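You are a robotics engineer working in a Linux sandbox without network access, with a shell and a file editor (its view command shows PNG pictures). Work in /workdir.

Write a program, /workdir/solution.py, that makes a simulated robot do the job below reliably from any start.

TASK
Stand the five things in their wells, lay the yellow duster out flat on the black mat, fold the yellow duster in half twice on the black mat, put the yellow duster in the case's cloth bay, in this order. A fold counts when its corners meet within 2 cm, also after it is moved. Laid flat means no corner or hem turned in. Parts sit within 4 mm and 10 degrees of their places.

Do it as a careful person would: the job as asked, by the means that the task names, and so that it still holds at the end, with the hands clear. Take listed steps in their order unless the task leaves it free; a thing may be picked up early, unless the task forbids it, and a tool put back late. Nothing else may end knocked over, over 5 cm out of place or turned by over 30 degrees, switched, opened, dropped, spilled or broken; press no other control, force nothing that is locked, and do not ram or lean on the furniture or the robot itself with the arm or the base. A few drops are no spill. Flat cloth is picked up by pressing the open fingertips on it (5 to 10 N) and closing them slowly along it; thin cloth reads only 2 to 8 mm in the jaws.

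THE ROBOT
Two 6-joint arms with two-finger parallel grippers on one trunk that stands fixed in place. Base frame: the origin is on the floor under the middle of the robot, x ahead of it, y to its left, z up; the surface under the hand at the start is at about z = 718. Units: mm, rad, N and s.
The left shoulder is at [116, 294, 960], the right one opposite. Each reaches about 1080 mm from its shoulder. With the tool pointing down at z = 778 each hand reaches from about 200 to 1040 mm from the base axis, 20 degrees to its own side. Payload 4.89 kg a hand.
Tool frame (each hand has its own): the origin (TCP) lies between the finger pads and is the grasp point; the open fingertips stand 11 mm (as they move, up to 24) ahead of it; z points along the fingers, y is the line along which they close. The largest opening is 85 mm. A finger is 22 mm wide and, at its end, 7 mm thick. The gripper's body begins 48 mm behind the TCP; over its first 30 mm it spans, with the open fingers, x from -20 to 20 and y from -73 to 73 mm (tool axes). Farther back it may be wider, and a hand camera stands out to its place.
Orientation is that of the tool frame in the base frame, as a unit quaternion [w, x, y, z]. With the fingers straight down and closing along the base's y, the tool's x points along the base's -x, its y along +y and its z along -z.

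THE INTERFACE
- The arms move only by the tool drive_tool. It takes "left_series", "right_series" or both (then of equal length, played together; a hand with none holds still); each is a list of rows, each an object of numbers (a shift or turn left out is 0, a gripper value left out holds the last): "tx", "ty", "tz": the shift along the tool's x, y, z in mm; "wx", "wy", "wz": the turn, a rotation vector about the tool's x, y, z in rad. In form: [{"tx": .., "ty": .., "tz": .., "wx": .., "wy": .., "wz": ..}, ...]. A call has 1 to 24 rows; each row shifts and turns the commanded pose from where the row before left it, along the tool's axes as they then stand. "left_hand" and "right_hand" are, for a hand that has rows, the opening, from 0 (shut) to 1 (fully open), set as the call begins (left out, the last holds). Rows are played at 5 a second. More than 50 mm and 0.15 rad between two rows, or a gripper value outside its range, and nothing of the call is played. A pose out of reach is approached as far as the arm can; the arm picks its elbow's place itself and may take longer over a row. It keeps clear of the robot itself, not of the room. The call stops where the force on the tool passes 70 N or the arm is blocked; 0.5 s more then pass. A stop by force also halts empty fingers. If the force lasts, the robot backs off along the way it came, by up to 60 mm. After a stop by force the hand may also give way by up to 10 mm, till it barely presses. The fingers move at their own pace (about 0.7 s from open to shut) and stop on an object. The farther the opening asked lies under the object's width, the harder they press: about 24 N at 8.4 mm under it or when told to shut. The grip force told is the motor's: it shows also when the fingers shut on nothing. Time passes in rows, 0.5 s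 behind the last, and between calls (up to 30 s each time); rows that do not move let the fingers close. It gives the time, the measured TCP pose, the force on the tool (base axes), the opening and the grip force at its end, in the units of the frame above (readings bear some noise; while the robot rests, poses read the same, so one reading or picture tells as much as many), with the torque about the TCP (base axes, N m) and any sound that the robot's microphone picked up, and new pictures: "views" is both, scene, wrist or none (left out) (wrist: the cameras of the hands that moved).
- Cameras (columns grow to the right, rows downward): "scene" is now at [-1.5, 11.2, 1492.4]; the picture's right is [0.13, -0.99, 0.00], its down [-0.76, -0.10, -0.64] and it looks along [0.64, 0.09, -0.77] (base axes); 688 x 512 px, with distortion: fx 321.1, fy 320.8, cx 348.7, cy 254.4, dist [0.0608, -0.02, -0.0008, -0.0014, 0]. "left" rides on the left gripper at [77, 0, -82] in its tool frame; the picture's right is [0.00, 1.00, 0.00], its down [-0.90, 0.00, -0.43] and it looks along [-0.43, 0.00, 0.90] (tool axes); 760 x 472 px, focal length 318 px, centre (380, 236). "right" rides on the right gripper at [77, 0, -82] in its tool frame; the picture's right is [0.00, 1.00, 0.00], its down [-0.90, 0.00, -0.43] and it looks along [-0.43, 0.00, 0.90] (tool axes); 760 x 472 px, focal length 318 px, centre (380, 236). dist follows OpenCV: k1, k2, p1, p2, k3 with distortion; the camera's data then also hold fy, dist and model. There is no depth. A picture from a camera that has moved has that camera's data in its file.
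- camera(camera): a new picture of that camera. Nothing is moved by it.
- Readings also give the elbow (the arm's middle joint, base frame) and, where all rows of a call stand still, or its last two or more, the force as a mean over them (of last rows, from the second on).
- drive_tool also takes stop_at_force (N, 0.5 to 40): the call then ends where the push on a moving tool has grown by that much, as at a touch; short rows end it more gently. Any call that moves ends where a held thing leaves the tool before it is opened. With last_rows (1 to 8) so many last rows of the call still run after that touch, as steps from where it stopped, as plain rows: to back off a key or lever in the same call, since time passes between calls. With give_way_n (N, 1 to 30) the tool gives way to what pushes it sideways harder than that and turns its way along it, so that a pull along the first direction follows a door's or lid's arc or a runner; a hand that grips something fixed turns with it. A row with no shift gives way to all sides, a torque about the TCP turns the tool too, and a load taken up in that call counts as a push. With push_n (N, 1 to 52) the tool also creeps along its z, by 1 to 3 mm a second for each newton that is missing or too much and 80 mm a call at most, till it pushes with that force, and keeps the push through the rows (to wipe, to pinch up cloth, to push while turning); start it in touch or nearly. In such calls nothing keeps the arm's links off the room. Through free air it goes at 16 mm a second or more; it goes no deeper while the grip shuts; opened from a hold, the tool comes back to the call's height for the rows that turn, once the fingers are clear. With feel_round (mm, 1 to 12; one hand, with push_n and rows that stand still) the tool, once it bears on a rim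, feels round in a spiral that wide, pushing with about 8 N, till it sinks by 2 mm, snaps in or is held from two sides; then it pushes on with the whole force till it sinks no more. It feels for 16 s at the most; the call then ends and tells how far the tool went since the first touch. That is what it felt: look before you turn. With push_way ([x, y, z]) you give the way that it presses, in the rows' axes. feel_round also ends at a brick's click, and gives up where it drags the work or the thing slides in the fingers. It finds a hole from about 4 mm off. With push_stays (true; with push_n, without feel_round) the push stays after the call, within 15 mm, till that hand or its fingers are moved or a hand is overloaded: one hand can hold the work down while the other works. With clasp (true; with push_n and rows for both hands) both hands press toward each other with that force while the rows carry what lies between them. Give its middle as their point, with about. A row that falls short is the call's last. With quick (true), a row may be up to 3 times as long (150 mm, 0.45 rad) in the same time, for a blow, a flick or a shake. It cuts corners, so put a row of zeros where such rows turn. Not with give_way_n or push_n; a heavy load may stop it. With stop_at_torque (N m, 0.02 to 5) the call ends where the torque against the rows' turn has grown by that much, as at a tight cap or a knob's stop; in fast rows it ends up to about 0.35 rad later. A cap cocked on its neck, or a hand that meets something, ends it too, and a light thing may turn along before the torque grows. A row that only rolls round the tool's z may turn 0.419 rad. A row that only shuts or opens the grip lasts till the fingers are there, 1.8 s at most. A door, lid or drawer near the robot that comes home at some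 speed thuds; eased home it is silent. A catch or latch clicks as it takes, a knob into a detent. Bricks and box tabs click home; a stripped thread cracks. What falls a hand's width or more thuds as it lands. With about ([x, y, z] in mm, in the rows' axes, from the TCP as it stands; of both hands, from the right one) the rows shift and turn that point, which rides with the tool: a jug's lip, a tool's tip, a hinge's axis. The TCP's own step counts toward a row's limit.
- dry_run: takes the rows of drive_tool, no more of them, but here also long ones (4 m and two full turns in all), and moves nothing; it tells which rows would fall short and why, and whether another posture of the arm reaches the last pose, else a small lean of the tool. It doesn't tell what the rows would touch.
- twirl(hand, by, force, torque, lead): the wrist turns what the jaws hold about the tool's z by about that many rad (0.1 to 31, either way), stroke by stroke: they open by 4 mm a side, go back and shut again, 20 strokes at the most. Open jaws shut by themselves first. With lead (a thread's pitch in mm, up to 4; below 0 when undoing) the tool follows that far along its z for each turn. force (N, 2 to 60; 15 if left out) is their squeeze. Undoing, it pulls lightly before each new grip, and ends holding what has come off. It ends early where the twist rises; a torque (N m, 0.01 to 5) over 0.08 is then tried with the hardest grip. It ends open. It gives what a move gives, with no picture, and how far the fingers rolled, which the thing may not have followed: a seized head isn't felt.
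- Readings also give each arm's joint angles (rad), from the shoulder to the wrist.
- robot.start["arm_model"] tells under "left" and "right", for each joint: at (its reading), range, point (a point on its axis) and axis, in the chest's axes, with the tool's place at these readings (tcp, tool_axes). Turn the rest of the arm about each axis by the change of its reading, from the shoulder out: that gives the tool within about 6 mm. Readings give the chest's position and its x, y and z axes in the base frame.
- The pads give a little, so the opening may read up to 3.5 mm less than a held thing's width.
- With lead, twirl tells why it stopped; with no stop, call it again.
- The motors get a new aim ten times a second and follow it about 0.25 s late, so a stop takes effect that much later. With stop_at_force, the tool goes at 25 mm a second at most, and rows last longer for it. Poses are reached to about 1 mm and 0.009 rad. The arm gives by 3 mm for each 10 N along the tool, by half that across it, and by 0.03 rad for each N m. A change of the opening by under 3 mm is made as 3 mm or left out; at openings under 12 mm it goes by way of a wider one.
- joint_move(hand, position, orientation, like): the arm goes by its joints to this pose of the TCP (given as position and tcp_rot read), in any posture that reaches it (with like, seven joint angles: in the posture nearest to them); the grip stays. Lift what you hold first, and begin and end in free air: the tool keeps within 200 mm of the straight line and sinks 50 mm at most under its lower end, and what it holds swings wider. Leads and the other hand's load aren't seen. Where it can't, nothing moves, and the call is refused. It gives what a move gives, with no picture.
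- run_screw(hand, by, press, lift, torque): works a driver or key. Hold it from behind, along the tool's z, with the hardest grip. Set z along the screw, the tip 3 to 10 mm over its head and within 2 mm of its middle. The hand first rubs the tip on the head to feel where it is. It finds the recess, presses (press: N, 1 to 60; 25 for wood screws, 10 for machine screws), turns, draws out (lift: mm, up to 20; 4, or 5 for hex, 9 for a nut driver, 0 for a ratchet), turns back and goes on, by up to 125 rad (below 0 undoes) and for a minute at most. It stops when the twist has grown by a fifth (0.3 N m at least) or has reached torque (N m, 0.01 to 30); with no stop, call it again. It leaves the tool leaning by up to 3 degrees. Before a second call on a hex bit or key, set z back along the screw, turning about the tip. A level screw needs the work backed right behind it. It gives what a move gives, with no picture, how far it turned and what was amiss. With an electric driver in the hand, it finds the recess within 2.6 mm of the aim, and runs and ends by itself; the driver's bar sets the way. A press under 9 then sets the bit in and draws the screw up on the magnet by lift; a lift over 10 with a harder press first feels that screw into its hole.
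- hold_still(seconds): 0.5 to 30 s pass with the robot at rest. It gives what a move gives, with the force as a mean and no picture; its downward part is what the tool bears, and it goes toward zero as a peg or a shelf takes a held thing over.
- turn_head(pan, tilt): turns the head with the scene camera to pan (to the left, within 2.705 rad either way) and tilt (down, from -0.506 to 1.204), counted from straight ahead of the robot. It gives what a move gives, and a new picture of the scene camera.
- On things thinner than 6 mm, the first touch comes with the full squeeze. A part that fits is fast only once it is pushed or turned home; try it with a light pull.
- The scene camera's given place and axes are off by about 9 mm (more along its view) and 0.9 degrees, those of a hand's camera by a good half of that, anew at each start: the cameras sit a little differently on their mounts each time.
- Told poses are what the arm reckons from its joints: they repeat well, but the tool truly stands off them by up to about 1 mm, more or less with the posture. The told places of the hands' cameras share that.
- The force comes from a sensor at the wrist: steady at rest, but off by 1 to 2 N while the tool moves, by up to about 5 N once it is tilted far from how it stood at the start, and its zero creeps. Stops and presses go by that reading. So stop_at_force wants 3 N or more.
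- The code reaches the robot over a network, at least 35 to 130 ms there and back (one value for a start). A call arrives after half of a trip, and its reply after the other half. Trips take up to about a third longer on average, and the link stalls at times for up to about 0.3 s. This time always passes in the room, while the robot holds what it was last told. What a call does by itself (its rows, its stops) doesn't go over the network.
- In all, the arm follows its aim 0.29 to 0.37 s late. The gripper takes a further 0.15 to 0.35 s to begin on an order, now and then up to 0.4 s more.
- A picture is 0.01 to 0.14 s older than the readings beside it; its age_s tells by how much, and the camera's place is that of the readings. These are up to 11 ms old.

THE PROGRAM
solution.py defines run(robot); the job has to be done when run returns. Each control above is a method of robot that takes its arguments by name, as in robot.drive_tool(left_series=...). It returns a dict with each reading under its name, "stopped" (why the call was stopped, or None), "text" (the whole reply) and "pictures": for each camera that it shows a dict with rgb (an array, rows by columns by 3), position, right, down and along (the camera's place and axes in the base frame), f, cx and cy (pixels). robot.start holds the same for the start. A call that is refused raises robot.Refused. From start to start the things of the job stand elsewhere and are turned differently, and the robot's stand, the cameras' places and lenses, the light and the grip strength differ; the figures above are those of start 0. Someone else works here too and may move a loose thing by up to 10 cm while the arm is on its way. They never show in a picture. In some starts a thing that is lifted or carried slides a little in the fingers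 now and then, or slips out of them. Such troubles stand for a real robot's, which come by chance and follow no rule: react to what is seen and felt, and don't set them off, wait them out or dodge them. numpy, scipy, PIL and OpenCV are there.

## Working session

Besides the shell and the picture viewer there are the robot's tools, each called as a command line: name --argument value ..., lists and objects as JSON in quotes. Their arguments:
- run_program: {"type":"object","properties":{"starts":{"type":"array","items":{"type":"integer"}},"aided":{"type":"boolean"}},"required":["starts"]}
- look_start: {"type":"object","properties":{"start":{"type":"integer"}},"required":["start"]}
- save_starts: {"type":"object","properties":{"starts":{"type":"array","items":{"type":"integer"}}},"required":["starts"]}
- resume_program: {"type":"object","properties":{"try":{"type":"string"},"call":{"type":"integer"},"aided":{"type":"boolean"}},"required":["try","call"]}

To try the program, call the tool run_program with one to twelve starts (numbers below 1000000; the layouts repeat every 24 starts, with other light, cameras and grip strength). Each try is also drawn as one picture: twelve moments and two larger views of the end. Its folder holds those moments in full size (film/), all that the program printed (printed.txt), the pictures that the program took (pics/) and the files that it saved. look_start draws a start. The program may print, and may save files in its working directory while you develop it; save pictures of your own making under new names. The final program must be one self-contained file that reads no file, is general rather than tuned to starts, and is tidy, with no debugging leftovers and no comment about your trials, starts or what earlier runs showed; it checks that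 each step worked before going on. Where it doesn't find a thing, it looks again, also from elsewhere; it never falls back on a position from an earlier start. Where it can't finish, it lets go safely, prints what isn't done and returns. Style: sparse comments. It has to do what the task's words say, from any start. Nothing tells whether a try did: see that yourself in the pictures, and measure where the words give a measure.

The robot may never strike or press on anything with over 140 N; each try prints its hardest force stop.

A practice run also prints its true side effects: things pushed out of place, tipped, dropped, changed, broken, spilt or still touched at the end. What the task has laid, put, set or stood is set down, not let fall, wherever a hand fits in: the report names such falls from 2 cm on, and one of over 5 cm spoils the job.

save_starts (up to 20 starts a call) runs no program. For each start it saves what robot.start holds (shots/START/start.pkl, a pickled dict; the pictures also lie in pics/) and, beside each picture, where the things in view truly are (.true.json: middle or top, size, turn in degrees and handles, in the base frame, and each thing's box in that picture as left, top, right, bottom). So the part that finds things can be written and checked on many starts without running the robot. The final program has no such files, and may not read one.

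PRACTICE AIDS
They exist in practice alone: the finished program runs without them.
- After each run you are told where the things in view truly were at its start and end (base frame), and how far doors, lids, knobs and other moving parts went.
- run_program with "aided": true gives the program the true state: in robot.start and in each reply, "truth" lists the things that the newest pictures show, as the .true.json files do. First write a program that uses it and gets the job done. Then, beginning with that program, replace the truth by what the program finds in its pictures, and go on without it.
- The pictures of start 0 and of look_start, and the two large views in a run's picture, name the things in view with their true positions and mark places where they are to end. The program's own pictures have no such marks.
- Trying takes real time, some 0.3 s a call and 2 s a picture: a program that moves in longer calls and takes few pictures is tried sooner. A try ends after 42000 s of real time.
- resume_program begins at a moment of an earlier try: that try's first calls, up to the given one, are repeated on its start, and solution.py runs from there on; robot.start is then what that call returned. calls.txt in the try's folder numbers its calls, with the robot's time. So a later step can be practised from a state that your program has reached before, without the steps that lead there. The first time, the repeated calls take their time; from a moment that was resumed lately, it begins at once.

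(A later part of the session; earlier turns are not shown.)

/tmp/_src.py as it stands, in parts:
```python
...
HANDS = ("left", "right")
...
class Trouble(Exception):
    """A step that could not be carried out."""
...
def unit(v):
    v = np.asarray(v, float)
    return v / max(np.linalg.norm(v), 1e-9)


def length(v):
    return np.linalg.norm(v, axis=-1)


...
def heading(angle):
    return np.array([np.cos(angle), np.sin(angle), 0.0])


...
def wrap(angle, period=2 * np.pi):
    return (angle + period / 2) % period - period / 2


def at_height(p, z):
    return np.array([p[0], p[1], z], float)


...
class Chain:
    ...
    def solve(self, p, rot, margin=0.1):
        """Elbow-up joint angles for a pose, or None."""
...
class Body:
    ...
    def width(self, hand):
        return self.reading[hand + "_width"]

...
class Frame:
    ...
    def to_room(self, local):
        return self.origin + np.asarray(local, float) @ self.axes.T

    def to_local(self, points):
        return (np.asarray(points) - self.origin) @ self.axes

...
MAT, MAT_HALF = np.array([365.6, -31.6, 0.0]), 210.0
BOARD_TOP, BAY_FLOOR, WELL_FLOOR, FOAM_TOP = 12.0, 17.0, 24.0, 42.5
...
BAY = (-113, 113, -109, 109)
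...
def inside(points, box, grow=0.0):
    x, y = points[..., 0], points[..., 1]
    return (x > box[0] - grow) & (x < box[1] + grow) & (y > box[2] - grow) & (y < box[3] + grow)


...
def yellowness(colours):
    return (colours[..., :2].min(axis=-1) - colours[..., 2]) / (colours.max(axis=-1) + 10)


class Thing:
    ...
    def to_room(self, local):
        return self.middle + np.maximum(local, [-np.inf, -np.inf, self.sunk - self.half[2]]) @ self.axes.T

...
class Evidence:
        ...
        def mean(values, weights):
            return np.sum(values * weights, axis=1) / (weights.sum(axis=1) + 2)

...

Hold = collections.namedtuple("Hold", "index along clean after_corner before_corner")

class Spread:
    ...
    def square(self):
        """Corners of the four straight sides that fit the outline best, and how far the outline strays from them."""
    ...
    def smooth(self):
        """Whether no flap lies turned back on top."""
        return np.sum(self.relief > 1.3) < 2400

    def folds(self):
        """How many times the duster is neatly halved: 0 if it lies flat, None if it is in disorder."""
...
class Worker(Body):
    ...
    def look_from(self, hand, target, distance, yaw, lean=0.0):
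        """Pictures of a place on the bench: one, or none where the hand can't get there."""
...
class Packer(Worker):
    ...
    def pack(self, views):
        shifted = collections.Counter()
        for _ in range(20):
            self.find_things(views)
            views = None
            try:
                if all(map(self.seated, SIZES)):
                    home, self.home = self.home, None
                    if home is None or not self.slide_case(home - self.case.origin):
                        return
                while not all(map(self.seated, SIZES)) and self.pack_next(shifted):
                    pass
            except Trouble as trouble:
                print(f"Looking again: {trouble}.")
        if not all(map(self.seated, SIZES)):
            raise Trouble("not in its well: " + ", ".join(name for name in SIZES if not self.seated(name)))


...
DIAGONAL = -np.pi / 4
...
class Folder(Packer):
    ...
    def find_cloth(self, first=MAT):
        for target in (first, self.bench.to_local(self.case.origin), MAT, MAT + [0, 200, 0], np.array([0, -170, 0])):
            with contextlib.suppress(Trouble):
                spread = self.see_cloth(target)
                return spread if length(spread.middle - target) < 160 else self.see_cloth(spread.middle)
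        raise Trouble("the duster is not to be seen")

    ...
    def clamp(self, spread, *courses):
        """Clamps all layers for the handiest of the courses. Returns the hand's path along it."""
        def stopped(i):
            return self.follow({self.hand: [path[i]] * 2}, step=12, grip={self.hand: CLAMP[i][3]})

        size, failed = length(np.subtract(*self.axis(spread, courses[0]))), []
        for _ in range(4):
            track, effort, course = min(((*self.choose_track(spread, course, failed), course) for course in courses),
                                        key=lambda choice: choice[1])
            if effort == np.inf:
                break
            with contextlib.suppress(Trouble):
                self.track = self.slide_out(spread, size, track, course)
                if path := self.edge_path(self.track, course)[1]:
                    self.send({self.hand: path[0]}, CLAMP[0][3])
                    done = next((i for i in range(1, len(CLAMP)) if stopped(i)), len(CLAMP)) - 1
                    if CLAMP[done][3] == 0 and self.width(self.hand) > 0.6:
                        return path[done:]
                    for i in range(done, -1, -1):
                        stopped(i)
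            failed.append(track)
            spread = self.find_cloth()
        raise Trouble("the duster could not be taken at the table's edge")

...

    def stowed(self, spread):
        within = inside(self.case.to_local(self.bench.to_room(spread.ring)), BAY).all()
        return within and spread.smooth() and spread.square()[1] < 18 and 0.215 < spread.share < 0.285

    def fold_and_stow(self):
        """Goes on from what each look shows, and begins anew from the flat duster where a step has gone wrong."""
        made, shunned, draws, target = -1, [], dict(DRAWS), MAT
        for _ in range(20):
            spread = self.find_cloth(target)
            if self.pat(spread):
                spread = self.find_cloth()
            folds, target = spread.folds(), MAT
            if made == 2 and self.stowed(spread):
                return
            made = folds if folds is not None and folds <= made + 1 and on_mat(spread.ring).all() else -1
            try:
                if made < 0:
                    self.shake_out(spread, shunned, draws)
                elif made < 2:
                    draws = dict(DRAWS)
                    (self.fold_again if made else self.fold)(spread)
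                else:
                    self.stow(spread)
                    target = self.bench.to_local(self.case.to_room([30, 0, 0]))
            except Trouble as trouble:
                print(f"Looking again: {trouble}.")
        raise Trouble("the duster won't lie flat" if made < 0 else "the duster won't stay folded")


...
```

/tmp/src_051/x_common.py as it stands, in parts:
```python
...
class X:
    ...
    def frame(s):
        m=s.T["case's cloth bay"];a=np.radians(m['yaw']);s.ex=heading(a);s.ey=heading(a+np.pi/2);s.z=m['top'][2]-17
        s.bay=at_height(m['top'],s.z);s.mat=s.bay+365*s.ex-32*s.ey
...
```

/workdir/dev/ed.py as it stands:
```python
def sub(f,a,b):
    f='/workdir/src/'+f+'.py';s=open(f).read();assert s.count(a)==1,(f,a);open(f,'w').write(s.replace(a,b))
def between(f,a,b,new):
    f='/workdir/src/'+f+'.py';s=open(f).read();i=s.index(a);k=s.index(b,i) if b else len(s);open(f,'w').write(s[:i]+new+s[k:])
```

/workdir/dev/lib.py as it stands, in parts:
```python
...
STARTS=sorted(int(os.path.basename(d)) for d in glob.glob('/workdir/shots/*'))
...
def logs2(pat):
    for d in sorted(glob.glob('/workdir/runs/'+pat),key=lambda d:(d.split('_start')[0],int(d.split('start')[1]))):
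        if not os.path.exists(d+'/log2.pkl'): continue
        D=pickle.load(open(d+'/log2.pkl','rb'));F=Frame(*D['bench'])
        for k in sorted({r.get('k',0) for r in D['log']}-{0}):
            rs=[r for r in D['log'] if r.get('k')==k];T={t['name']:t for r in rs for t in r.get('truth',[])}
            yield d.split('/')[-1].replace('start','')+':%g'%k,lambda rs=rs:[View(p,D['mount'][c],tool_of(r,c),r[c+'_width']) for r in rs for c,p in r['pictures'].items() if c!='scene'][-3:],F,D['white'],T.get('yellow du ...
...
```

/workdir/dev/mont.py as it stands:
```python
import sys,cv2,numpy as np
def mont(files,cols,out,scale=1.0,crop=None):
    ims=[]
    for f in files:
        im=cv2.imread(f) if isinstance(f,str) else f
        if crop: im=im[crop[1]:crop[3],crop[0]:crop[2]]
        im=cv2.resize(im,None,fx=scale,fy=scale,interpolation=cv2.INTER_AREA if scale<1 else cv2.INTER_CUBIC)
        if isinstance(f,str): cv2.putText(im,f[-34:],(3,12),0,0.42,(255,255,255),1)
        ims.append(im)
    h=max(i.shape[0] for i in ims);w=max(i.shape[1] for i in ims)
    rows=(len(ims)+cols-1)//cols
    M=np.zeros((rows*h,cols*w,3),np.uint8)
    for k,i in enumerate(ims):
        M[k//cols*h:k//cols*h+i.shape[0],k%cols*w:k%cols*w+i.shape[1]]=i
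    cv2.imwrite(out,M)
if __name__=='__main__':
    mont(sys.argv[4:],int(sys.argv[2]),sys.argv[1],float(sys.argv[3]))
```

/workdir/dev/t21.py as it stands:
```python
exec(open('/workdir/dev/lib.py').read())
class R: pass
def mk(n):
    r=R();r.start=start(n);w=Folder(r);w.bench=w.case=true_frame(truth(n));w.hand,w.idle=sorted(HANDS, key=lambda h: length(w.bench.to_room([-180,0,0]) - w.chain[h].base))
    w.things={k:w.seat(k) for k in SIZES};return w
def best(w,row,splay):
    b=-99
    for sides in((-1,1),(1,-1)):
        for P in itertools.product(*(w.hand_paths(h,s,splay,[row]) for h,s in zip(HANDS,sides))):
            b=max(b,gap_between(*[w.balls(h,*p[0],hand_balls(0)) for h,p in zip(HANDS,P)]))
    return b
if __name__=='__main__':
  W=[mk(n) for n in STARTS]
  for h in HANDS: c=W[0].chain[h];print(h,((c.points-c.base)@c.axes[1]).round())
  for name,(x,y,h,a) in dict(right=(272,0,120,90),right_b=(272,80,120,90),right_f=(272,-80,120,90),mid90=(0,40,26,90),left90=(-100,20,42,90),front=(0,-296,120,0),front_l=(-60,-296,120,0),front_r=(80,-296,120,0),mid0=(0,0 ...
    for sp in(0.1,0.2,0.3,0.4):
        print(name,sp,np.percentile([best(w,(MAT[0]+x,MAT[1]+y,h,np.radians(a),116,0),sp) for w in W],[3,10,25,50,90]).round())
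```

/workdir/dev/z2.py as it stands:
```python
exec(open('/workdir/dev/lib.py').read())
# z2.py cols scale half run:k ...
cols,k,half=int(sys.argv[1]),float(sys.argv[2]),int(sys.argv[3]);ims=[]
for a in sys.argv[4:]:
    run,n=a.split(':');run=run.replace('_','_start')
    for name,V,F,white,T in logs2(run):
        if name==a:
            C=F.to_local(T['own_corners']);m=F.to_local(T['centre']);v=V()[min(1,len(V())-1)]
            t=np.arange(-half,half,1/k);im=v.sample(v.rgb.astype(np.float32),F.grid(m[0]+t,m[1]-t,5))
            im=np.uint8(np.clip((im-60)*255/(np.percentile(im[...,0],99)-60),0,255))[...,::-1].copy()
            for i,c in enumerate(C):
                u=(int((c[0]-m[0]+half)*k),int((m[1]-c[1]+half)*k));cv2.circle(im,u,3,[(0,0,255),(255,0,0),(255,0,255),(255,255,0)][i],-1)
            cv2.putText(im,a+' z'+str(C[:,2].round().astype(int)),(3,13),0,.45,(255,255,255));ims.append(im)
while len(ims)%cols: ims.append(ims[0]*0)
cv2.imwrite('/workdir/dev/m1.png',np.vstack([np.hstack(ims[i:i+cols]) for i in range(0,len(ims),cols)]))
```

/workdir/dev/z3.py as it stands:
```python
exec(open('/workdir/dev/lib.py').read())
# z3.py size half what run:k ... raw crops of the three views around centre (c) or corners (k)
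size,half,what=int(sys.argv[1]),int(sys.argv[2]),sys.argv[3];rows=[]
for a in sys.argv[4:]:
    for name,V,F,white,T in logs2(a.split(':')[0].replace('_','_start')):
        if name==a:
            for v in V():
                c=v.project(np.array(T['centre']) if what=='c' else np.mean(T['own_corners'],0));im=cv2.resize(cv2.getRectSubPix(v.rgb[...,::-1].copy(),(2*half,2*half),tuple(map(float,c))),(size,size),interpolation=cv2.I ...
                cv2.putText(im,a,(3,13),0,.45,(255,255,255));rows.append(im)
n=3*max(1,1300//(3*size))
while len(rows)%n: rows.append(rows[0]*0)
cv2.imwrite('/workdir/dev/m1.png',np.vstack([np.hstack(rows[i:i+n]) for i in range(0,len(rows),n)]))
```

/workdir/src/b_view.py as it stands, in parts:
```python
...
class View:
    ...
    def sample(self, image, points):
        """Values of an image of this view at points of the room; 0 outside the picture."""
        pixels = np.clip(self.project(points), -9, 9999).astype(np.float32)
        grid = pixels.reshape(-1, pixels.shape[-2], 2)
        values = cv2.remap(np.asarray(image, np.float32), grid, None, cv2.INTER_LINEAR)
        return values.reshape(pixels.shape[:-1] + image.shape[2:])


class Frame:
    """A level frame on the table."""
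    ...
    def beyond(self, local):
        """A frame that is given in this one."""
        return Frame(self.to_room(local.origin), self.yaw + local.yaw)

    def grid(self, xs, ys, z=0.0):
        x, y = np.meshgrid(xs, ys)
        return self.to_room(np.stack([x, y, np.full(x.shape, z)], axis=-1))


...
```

```bash
cd /workdir/dev && cat > t58.py <<'E'
exec(open('/workdir/dev/lib.py').read())
C={}
for f in glob.glob('/tmp/st?.pkl'): C.update(pickle.load(open(f,'rb')))
o=[];fl=[]
for n,(S,K,top,bay,_) in sorted(C.items()):
    Q,stray=S.square()
    if S.share<.4:
        D=K[:,None]-K;o.append((bay,round(length(D).max()),n[1:],int((S.relief>1.3).sum())))
    elif S.folds()==0: fl.append((round(max(min(length((K-c)[:,:2])) for c in Q)),round(max(length(S.ring-c).min() for c in Q)),round(stray)))
for b in(0,1):
    print('\nbay',b,'ok:',sorted(x[3] for x in o if x[0]==b and x[1]<=19),'\nbad:',[x[1:] for x in sorted(o) if x[0]==b and x[1]>19])
print(sorted(fl))
E
python t58.py | sed 's/, /,/g'
```

```text
bay 0 ok: [0,0,1,7,7,9,12,17,27,29,30,48,49,49,62,68,69,70,73,74,100,112,126,142,148,180,207,361,402,411,514,547,618,727,730,765,935,958,1029,1208,1313,1393,1790,1898,2052,2383,2759,3201] 
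bad: [(20,'79_19:24',1171),(21,'73_3007:23',1061),(21,'73_3007:25',897),(21,'86_4003:12',973),(21,'87_4006:22',464),(22,'73_11:29',271),(22,'86_4001:10',295),(23,'73_3007:21',2523),(23,'73_5:20',1605),(24,'73_3008:15',1570),(25,'73_3009:28',2213),(29,'73_3008:8',1999),(30,'73_5:7',7165),(30,'73_5:8',5377),(31,'73_3007:10',1047),(31,'73_3007:9',1644),(41,'87_4009:28',156),(55,'86_4002:13',3136),(56,'86_4002:14',3102),(64,'89_4015:20',3855),(74,'91_4023:20',2237),(77,'73_3009:16',3034),(78,'73_3009:18',2116),(120,'87_4006:7',3838),(126,'73_3008:32',1173),(222,'79_19:13',3923)]

bay 1 ok: [0,0,20,35,46,47,71,122,156,194,199,208,440,446,472,483,514,516,540,611,643,795,873,1011,1055,1658,1803,2141,2231,3378] 
bad: [(20,'87_4009:10',310),(20,'88_4014:8',1727),(21,'86_4002:8',56),(21,'88_4006:21',3382),(21,'88_4006:22',2104),(21,'88_4013:13',1712),(21,'89_4019:8',2256),(23,'86_4001:12',140),(24,'88_4011:9',1429),(26,'87_4006:25',4661),(26,'87_4006:26',2676),(27,'87_4006:24',3180),(29,'87_4007:18',1714),(31,'89_4015:9',3547),(32,'89_4018:16',7645),(38,'79_13:18',1001),(39,'79_5:9',348),(39,'87_4009:30',320),(40,'89_4016:15',1314),(41,'73_3007:11',142),(42,'79_13:14',327),(43,'79_13:16',997),(48,'73_3007:13',332),(173,'73_5:13',4783),(190,'73_5:11',2065)]
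[(1,3,3),(2,2,2),(2,3,3),(3,2,4),(3,3,3),(3,3,3),(3,3,3),(3,3,5),(3,4,4),(3,4,4),(3,5,5),(4,3,3),(4,3,3),(4,5,5),(4,5,5),(4,5,5),(4,5,5),(4,5,7),(5,3,3),(5,3,3),(5,3,3),(5,3,4),(5,3,5),(5,4,4),(5,4,6),(5,5,5),(5,5,5),(5,5,7),(5,6,6),(6,3,3),(6,3,3),(6,3,7),(6,4,4),(6,4,4),(6,4,4),(6,5,5),(6,5,5),(6,8,8),(7,3,3),(7,4,7),(7,5,6),(7,5,6),(7,5,7),(7,5,8),(7,5,8),(8,4,4),(8,4,4),(8,5,5),(8,5,6),(8,6,6),(8,6,7),(8,7,7),(8,8,8),(9,5,5),(9,5,6),(9,6,6),(9,6,7),(9,7,9),(10,6,8),(10,8,8),(10,9,9),(11,4,5),(11,4,8),(11,6,6),(11,6,7),(11,7,8),(11,9,9),(11,9,9),(11,9,9),(12,5,5),(12,6,6),(13,6,6),(13,7,7),(14,6,6),(15,6,6),(15,8,8),(22,6,6)]
```

```bash
cd /workdir/dev && cat > t59.py <<'E'
exec(open('/workdir/dev/lib.py').read())
out={}
for pat in('073*','079*','086*','087*','088*','089*','091*'):
    for name,V,F,white,T in logs2(pat):
        if name.endswith('.5') and T and F.to_local(T['centre'])[0]<130:
            v=V()
            for x in v: del x.smooth,x.grey
            out[name]=(v,F,white,F.to_local(T['own_corners']))
pickle.dump(out,open('/tmp/cu.pkl','wb'));print([(n,round(length(K[:,None]-K).max())) for n,(v,F,w,K) in out.items()])
E
python t59.py | sed "s/'//g; s/, /,/g"; python z3.py 200 90 k 091_4026:12.5 091_4027:14.5 091_4024:10.5 091_4031:14.5
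```

```text
[(079_5:9.5,39),(079_11:12.5,17),(079_13:14.5,42),(079_13:16.5,43),(079_13:17.5,38),(079_13:18.5,38),(079_3006:14.5,16),(079_3008:8.5,16),(086_4000:8.5,5),(086_4001:12.5,23),(086_4002:8.5,21),(086_4002:9.5,12),(086_4002:10.5,12),(086_4002:12.5,18),(086_4003:14.5,14),(086_4005:11.5,11),(087_4006:24.5,27),(087_4006:25.5,26),(087_4006:26.5,26),(087_4007:9.5,9),(087_4007:18.5,29),(087_4008:8.5,9),(087_4009:10.5,20),(087_4009:11.5,12),(087_4009:12.5,12),(087_4009:30.5,39),(087_4010:8.5,13),(088_4006:20.5,19),(088_4006:22.5,21),(088_4009:10.5,15),(088_4011:9.5,24),(088_4013:13.5,21),(088_4014:8.5,20),(089_4012:12.5,15),(089_4016:15.5,40),(089_4017:8.5,19),(089_4019:8.5,21),(091_4020:10.5,9),(091_4022:8.5,10),(091_4024:10.5,14),(091_4025:9.5,13),(091_4026:12.5,18),(091_4027:14.5,14),(091_4028:12.5,13),(091_4029:9.5,11),(091_4030:8.5,13),(091_4031:14.5,7)]
```

View /workdir/dev/m1.png

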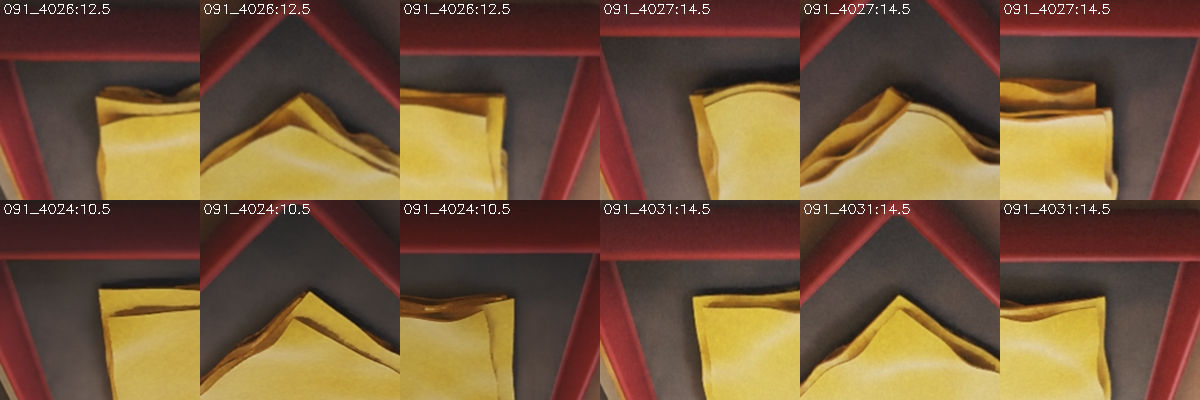

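```bash
cd /workdir/dev && cat > t60.py <<'E'
exec(open('/workdir/dev/lib.py').read())
C=pickle.load(open('/tmp/cu.pkl','rb'));ims=[];THR=float(sys.argv[1])
def meeting(eyes,points):
    A=[np.eye(3)-np.outer(u,u) for u in map(unit,np.subtract(points,eyes))]
    return np.linalg.solve(sum(A),sum(a@e for a,e in zip(A,eyes)))
def tips(view,frame,white):
    points=frame.grid(np.arange(-90,25,.5),np.arange(-90,25,.5))
    colours=view.sample(view.smooth,points)*(white.mean()/white)
    cloth=yellowness(colours)>.15
    g=200*ndimage.gaussian_gradient_magnitude(np.log(colours[...,1]+10),1.0)
    out=[];ms=[]
    for mask,k in((cloth,5),(cloth&(g<THR),11)):
        blobs,_=ndimage.label(ndimage.binary_opening(mask,np.ones((k,k))))
        m=blobs==np.bincount(blobs[blobs>0],minlength=1).argmax();P=points[m];ms.append(m)
        out.append(P[np.argmax(P@frame.axes@[1,1,0])])
    im=np.uint8(colours.clip(0,255))[...,::-1].copy();im[ms[1]^ndimage.binary_erosion(ms[1],iterations=2)]=255,0,0
    return out,im
res=[]
for n,(V,F,white,K) in C.items():
    for v in V: v.smooth=cv2.GaussianBlur(v.rgb.astype(np.float32),(0,0),.8)
    c=K[np.argmax(K@[1,-1,0])]
    if c[0]<30 or c[1]>-30: continue
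    fr=F.beyond(Frame(at_height(c,20),-np.pi/2));V=V if n>'091' else V[1:]
    T,I=zip(*[tips(v,fr,white) for v in V]);a,b=(meeting([v.place for v in V],P) for P in zip(*T))
    M=round(length(K[:,None]-K).max());res.append((M,round(length(a-b)),[round(length(t[0]-t[1])) for t in T],n[1:-2]))
    if M>20 or n[:8] in('091_4027','091_4031'):
        im=cv2.resize(np.hstack([I[0],I[-1]]),None,fx=.45,fy=.45,interpolation=cv2.INTER_AREA);cv2.putText(im,n+' M%d'%M,(3,11),0,.4,(0,0,0));ims.append(im)
print(*[' '.join(map(str,r)).replace(', ',',') for r in sorted(res)],sep=' | ')
while len(ims)%6: ims.append(ims[0]*0)
cv2.imwrite('m1.png',np.vstack([np.hstack(ims[i:i+6]) for i in range(0,len(ims),6)]))
E
python t60.py 3; sed -n '/^class Frame/,/^def /p' ../src/b_view.py
```

```text
class Frame:
    """A level frame on the table."""

    def __init__(self, origin, yaw):
        self.origin, self.yaw = np.asarray(origin, float), yaw
        self.axes = turn(UP * yaw)

    def to_room(self, local):
        return self.origin + np.asarray(local, float) @ self.axes.T

    def to_local(self, points):
        return (np.asarray(points) - self.origin) @ self.axes

    def beyond(self, local):
        """A frame that is given in this one."""
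        return Frame(self.to_room(local.origin), self.yaw + local.yaw)

    def grid(self, xs, ys, z=0.0):
        x, y = np.meshgrid(xs, ys)
        return self.to_room(np.stack([x, y, np.full(x.shape, z)], axis=-1))


def find_edges(view, points, outward, along, reach, usable, image=None, least=3.0):Traceback (most recent call last):
  File "/workdir/dev/t60.py", line 24, in <module>
    T,I=zip(*[tips(v,fr,white) for v in V]);a,b=(meeting([v.place for v in V],P) for P in zip(*T))
                                            ^^^
  File "/workdir/dev/t60.py", line 24, in <genexpr>
    T,I=zip(*[tips(v,fr,white) for v in V]);a,b=(meeting([v.place for v in V],P) for P in zip(*T))
                                                 ~~~~~~~^^^^^^^^^^^^^^^^^^^^^^^^
  File "/workdir/dev/t60.py", line 5, in meeting
    return np.linalg.solve(sum(A),sum(a@e for a,e in zip(A,eyes)))
           ~~~~~~~~~~~~~~~^^^^^^^^^^^^^^^^^^^^^^^^^^^^^^^^^^^^^^^^
    r = gufunc(a, b, signature=signature)
    raise LinAlgError("Singular matrix")
numpy.linalg.LinAlgError: Singular matrix
```

View /workdir/dev/m1.png

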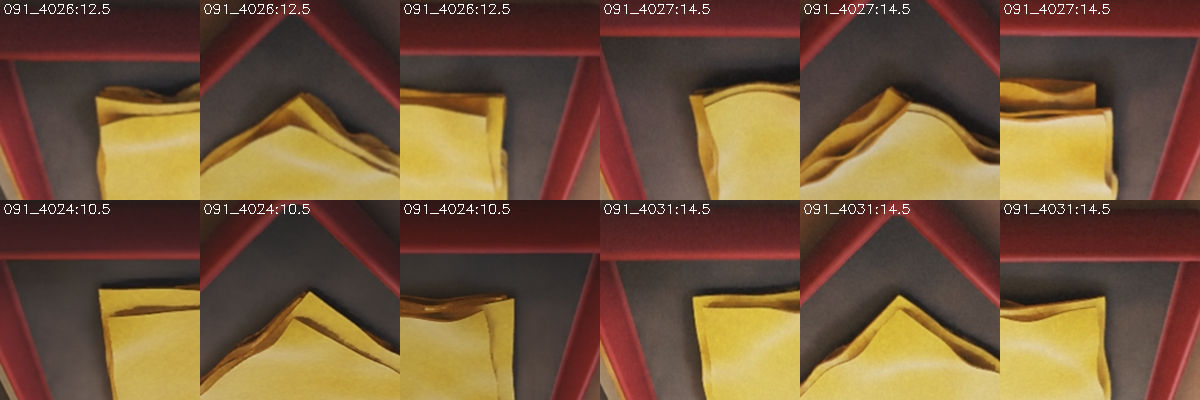

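```bash
cd /workdir/dev && sed -i "s/if c\[0\]<30 or c\[1\]>-30: continue/if c[0]<30 or c[1]>-30 or len(V)<3: print(n,len(V),end=';');continue/" t60.py && python t60.py 3
```

```text
086_4000:8.5 2;086_4002:8.5 2;086_4002:9.5 2;086_4002:10.5 2;086_4002:12.5 2;087_4006:24.5 2;087_4006:25.5 2;087_4006:26.5 2;087_4009:10.5 2;087_4009:11.5 2;087_4009:12.5 2;087_4009:30.5 2;088_4006:20.5 2;088_4006:22.5 2;088_4009:10.5 2;089_4017:8.5 2;089_4019:8.5 2;7 10 [13,12,11] 91_4031:14 | 9 3 [4,3] 87_4007:9 | 9 7 [6,4] 87_4008:8 | 9 11 [16,14,12] 91_4020:10 | 10 11 [15,15,13] 91_4022:8 | 11 6 [6,6] 86_4005:11 | 11 13 [15,16,16] 91_4029:9 | 13 8 [8,8] 87_4010:8 | 13 13 [17,20,19] 91_4028:12 | 13 15 [20,21,20] 91_4025:9 | 13 16 [22,20,16] 91_4030:8 | 14 6 [6,3] 86_4003:14 | 14 15 [12,19,22] 91_4027:14 | 14 16 [22,22,19] 91_4024:10 | 15 19 [15,14] 89_4012:12 | 16 9 [7,12] 79_3006:14 | 16 13 [10,7] 79_3008:8 | 17 3 [3,4] 79_11:12 | 18 20 [28,25,20] 91_4026:12 | 20 21 [21,18] 88_4014:8 | 21 12 [14,11] 88_4013:13 | 23 19 [20,7] 86_4001:12 | 24 14 [19,9] 88_4011:9 | 29 19 [21,7] 87_4007:18 | 38 13 [12,12] 79_13:17 | 38 15 [14,16] 79_13:18 | 39 5 [7,4] 79_5:9 | 40 30 [28,26] 89_4016:15 | 42 5 [4,4] 79_13:14 | 43 16 [13,19] 79_13:16
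```

View /workdir/dev/m1.png

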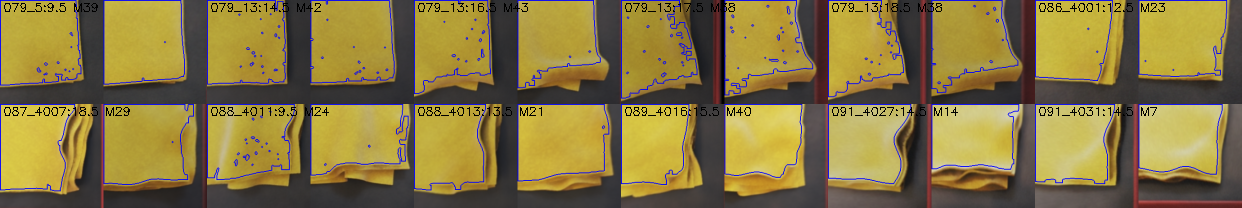

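```bash
cd /workdir/dev && cat > t61.py <<'E'
exec(open('/workdir/dev/lib.py').read())
C={}
for f in glob.glob('/tmp/st?.pkl'): C.update(pickle.load(open(f,'rb')))
for R,t in((75,1.0),(75,1.3),(90,1.3),(75,1.7)):
  o=[]
  for n,(S,K,top,bay,_) in sorted(C.items()):
    Q,stray=S.square()
    if S.share<.4 and not bay and stray<13:
        P=np.pad(np.argwhere(S.relief>t)[:,::-1]+S.low,((0,0),(0,1)));c=min(Q,key=lambda q:np.median(length(K-q)))
        o.append((round(length(K[:,None]-K).max()),n[1:],int((length(P-c)<R).sum()),max(int((length(P-q)<R).sum()) for q in Q)))
  print(R,t,'ok:',sorted(x[2] for x in o if x[0]<=25)[-10:],sorted(x[3] for x in o if x[0]<=25)[-10:],'bad:',[(x[0],*x[2:]) for x in sorted(o) if x[0]>25])
E
python t61.py | sed 's/, /,/g'; python z2.py 6 0.9 110 073_3008:32 073_3009:16 073_3009:18 087_4009:28 087_4006:7 089_4015:20
```

```text
75 1.0 ok: [999,1024,1062,1073,1195,1211,1297,1374,1435,1998] [1211,1297,1374,1435,1738,1746,1890,1950,1960,1998] bad: [(29,1276,1276),(30,1155,2668),(30,1037,3188),(31,843,843),(31,1268,1268),(41,272,272),(55,939,2079),(64,2899,2899),(74,2149,2149),(120,1502,1718),(126,614,621)]
75 1.3 ok: [597,598,645,726,753,799,1021,1057,1162,1383] [799,858,1021,1057,1162,1173,1376,1383,1419,1523] bad: [(29,635,635),(30,857,2346),(30,663,2632),(31,584,584),(31,891,891),(41,156,156),(55,692,1644),(64,2325,2325),(74,1467,1467),(120,1175,1323),(126,283,405)]
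90 1.3 ok: [837,849,895,956,978,1015,1041,1163,1253,1588] [978,1015,1041,1163,1204,1253,1504,1588,1660,1857] bad: [(29,1191,1191),(30,869,3545),(30,713,3343),(31,720,720),(31,1131,1131),(41,156,156),(55,897,1822),(64,2850,2850),(74,2050,2050),(120,1604,1929),(126,590,590)]
75 1.7 ok: [286,389,409,424,470,550,661,807,866,916] [470,550,661,680,795,807,851,866,916,1070] bad: [(29,333,387),(30,407,1943),(30,367,1964),(31,433,487),(31,626,626),(41,44,44),(55,377,1188),(64,1631,1631),(74,852,852),(120,787,819),(126,98,216)]
```

View /workdir/dev/m1.png

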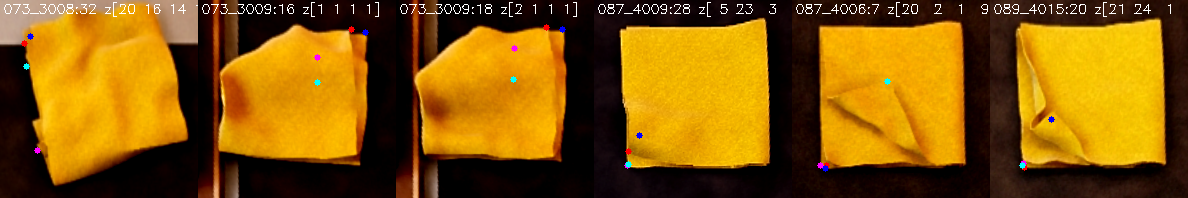

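```bash
cd /workdir && python - <<'E'
exec(open('dev/ed.py').read())
sub('e_cloth','''Hold = collections''','''def corner_tips(view, frame, white):
    """Where a picture shows the outermost tip, and the top layer's, of a corner that points along the frame's x."""
    points = frame.grid(np.arange(-110, 30, 0.5), np.arange(-70, 70, 0.5))
    colours = view.sample(view.smooth, points) * (white.mean() / white)
    cloth = yellowness(colours) > 0.15
    relief = 200 * ndimage.gaussian_gradient_magnitude(np.log(colours[..., 1] + 10), 1.0)
    for mask, least in ((cloth, 3), (cloth & (relief < 1.5 + 2.5 * np.median(relief[:, :60])), 6)):
        blobs, _ = ndimage.label(ndimage.binary_opening(mask, iterations=least))
        inner = blobs[:, :60]
        part = frame.to_local(points[blobs == np.bincount(inner[inner > 0], minlength=1).argmax()])
        yield part[part[:, 0].argmax()]


def corner_gap(views, frame, white):
    """The distance between those two tips, each taken where its lines of sight meet."""
    if not views:
        raise Trouble("the duster's corners are not to be seen")
    tips = []
    for seen in zip(*(corner_tips(view, frame, white) for view in views)):
        across = [np.cross(np.eye(3), unit(tip - frame.to_local(view.place))) for view, tip in zip(views, seen)]
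        tips.append(np.linalg.lstsq(np.vstack(across), np.hstack(list(map(np.dot, across, seen))), rcond=0.1)[0])
    return length(tips[0] - tips[1])


Hold = collections''')
between('h_fold','    def stowed(self','    def fold_and_stow','''    def stowed(self, spread):
        """Whether the duster lies in the bay, folded, with its corners together."""
        corners, stray = spread.square()
        within = inside(self.case.to_local(self.bench.to_room(spread.ring)), BAY).all()
        if not (within and spread.smooth() and stray < 18 and 0.215 < spread.share < 0.285):
            return False
        corner = Frame(at_height(corners[np.argmax(corners @ heading(DIAGONAL))], BAY_FLOOR + 3), DIAGONAL)
        views = [view for yaw in (-0.8, 0, 0.8)
                 for view in self.look_from(self.hand, corner.to_room([-20, 0, 0]), 170, DIAGONAL + np.pi + yaw, 0.42)]
        return corner_gap(views, self.bench.beyond(corner), self.white) < 21.5

''')
sub('h_fold','for _ in range(20):\n            spread = self.find_cloth(target)','for looks_left in range(80, 0, -1):\n            spread = self.find_cloth(target)')
sub('h_fold','''                return
            made = folds''','''                return
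            if made == 2 and looks_left < 20:
                break
            made = folds''')
sub('h_fold','and self.width(self.hand) > 0.6:','and 0.6 < self.width(self.hand) < 8:')
sub('h_fold','''            failed.append(track)
''','''            failed.append(track)
            courses = [course._replace(overhang=course.overhang - 4) for course in courses]
''')
E
cd dev; cat > t62.py <<'E'
exec(open('/workdir/dev/lib.py').read())
C=pickle.load(open('/tmp/cu.pkl','rb'));res=[]
for n,(V,F,white,K) in C.items():
    for v in V: v.smooth=cv2.GaussianBlur(v.rgb.astype(np.float32),(0,0),.8)
    c=K[np.argmax(K@[1,-1,0])]
    if c[0]<30 or c[1]>-30 or n<'086': continue
    fr=F.beyond(Frame(at_height(c,20),DIAGONAL))
    res.append((n>'091',round(length(K[:,None]-K).max()),round(corner_gap(V if n>'091' else V[-2:],fr,white),1)))
print(*[' '.join(map(str,r[1:])) for r in sorted(res)],sep=' | ')
E
python t62.py
```

```text
5 4.4 | 9 2.9 | 9 6.4 | 11 5.6 | 12 5.5 | 12 6.8 | 12 10.3 | 12 11.2 | 13 8.9 | 14 4.9 | 15 11.8 | 15 18.1 | 18 17.4 | 19 15.9 | 19 20.9 | 20 10.9 | 20 20.6 | 21 6.1 | 21 12.1 | 21 21.7 | 21 22.7 | 23 16.9 | 24 12.5 | 26 23.3 | 26 24.0 | 27 3.2 | 29 18.2 | 39 18.9 | 40 29.4 | 7 10.1 | 9 10.0 | 10 11.5 | 11 12.5 | 13 13.4 | 13 15.0 | 13 15.7 | 14 15.2 | 14 16.6 | 18 18.5
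```

```bash
cd /workdir/dev && cat > t63.py <<'E'
exec(open('/workdir/dev/t21.py').read().split('\nif __name__')[0])
o=[]
for n in STARTS:
    w=mk(n);o.append((n,*[(w.bench.to_local(w.chain[h].base)-MAT)[:2].round().astype(int).tolist() for h in HANDS],round(np.degrees(w.bench.yaw))))
for d in glob.glob('/workdir/runs/0[89]*_start4*/log2.pkl'):
    D=pickle.load(open(d,'rb'));F=Frame(*D['bench']);o.append((int(d.split('start')[1][:4]),*[(F.to_local([60,y,0])-MAT)[:2].round().astype(int).tolist() for y in(420,-420)],round(np.degrees(wrap(F.yaw)))))
o=list({x[0]:x for x in o}.values());print(len(o))
for k in(1,2):
    o.sort(key=lambda x:-length(x[k]));print([round(length(x[k])) for x in o[:12]],[round(length(x[k])) for x in o[-5:]]);print(o[:5])
E
python t63.py; cat ../runs/086_start4004/printed.txt; ../dev/ct.sh 086_start4004
```

```text
120
[1119, 1117, 805, 805, 805, 805, 805, 803, 803, 796, 783, 783] [510, 508, 507, 505, 501]
[(20, [-360, -1060], [254, -487], -133), (4004, [-355, -1059], [256, -483], -133), (19, [11, -805], [540, -152], -141), (43, [11, -805], [540, -152], -141), (67, [11, -805], [540, -152], -141)]
[785, 785, 785, 784, 779, 778, 775, 775, 769, 769, 766, 765] [561, 560, 559, 549, 547]
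[(23, [131, -579], [783, -51], -129), (1007, [131, -579], [783, -51], -129), (71, [130, -579], [783, -51], -129), (4000, [159, -475], [779, 92], -132), (4021, [187, -469], [766, 139], -136)]
Stopped: the duster won't lie flat. Not done: flatten, fold and stow the duster.

086_start4004:  #1:31 <2.4>N #2:45 <2.4>W #3:50 <2.4>W #4:28 <2.4>W #5:55 <2.4>N #6:44 <2.4>W #7:50 <2.4>N #8:51 <2.4>W #9:53 <2.4>N #10:51 <2.4>N #11:50 <2.4>W #12:53 <2.4>N #13:51 <2.4>N #14:34 <8.0>W #15:34 <2.0>N #16:40 <2.8>W #17:39 <2.4>W #18:43 <2.0>N #19:35 <2.4>W #20:39 <2.4>W #21:57 <2.4>N #22:52 <2.4>W #23:58 <2.4>N #24:60 <2.4>W end t1595/2566
```

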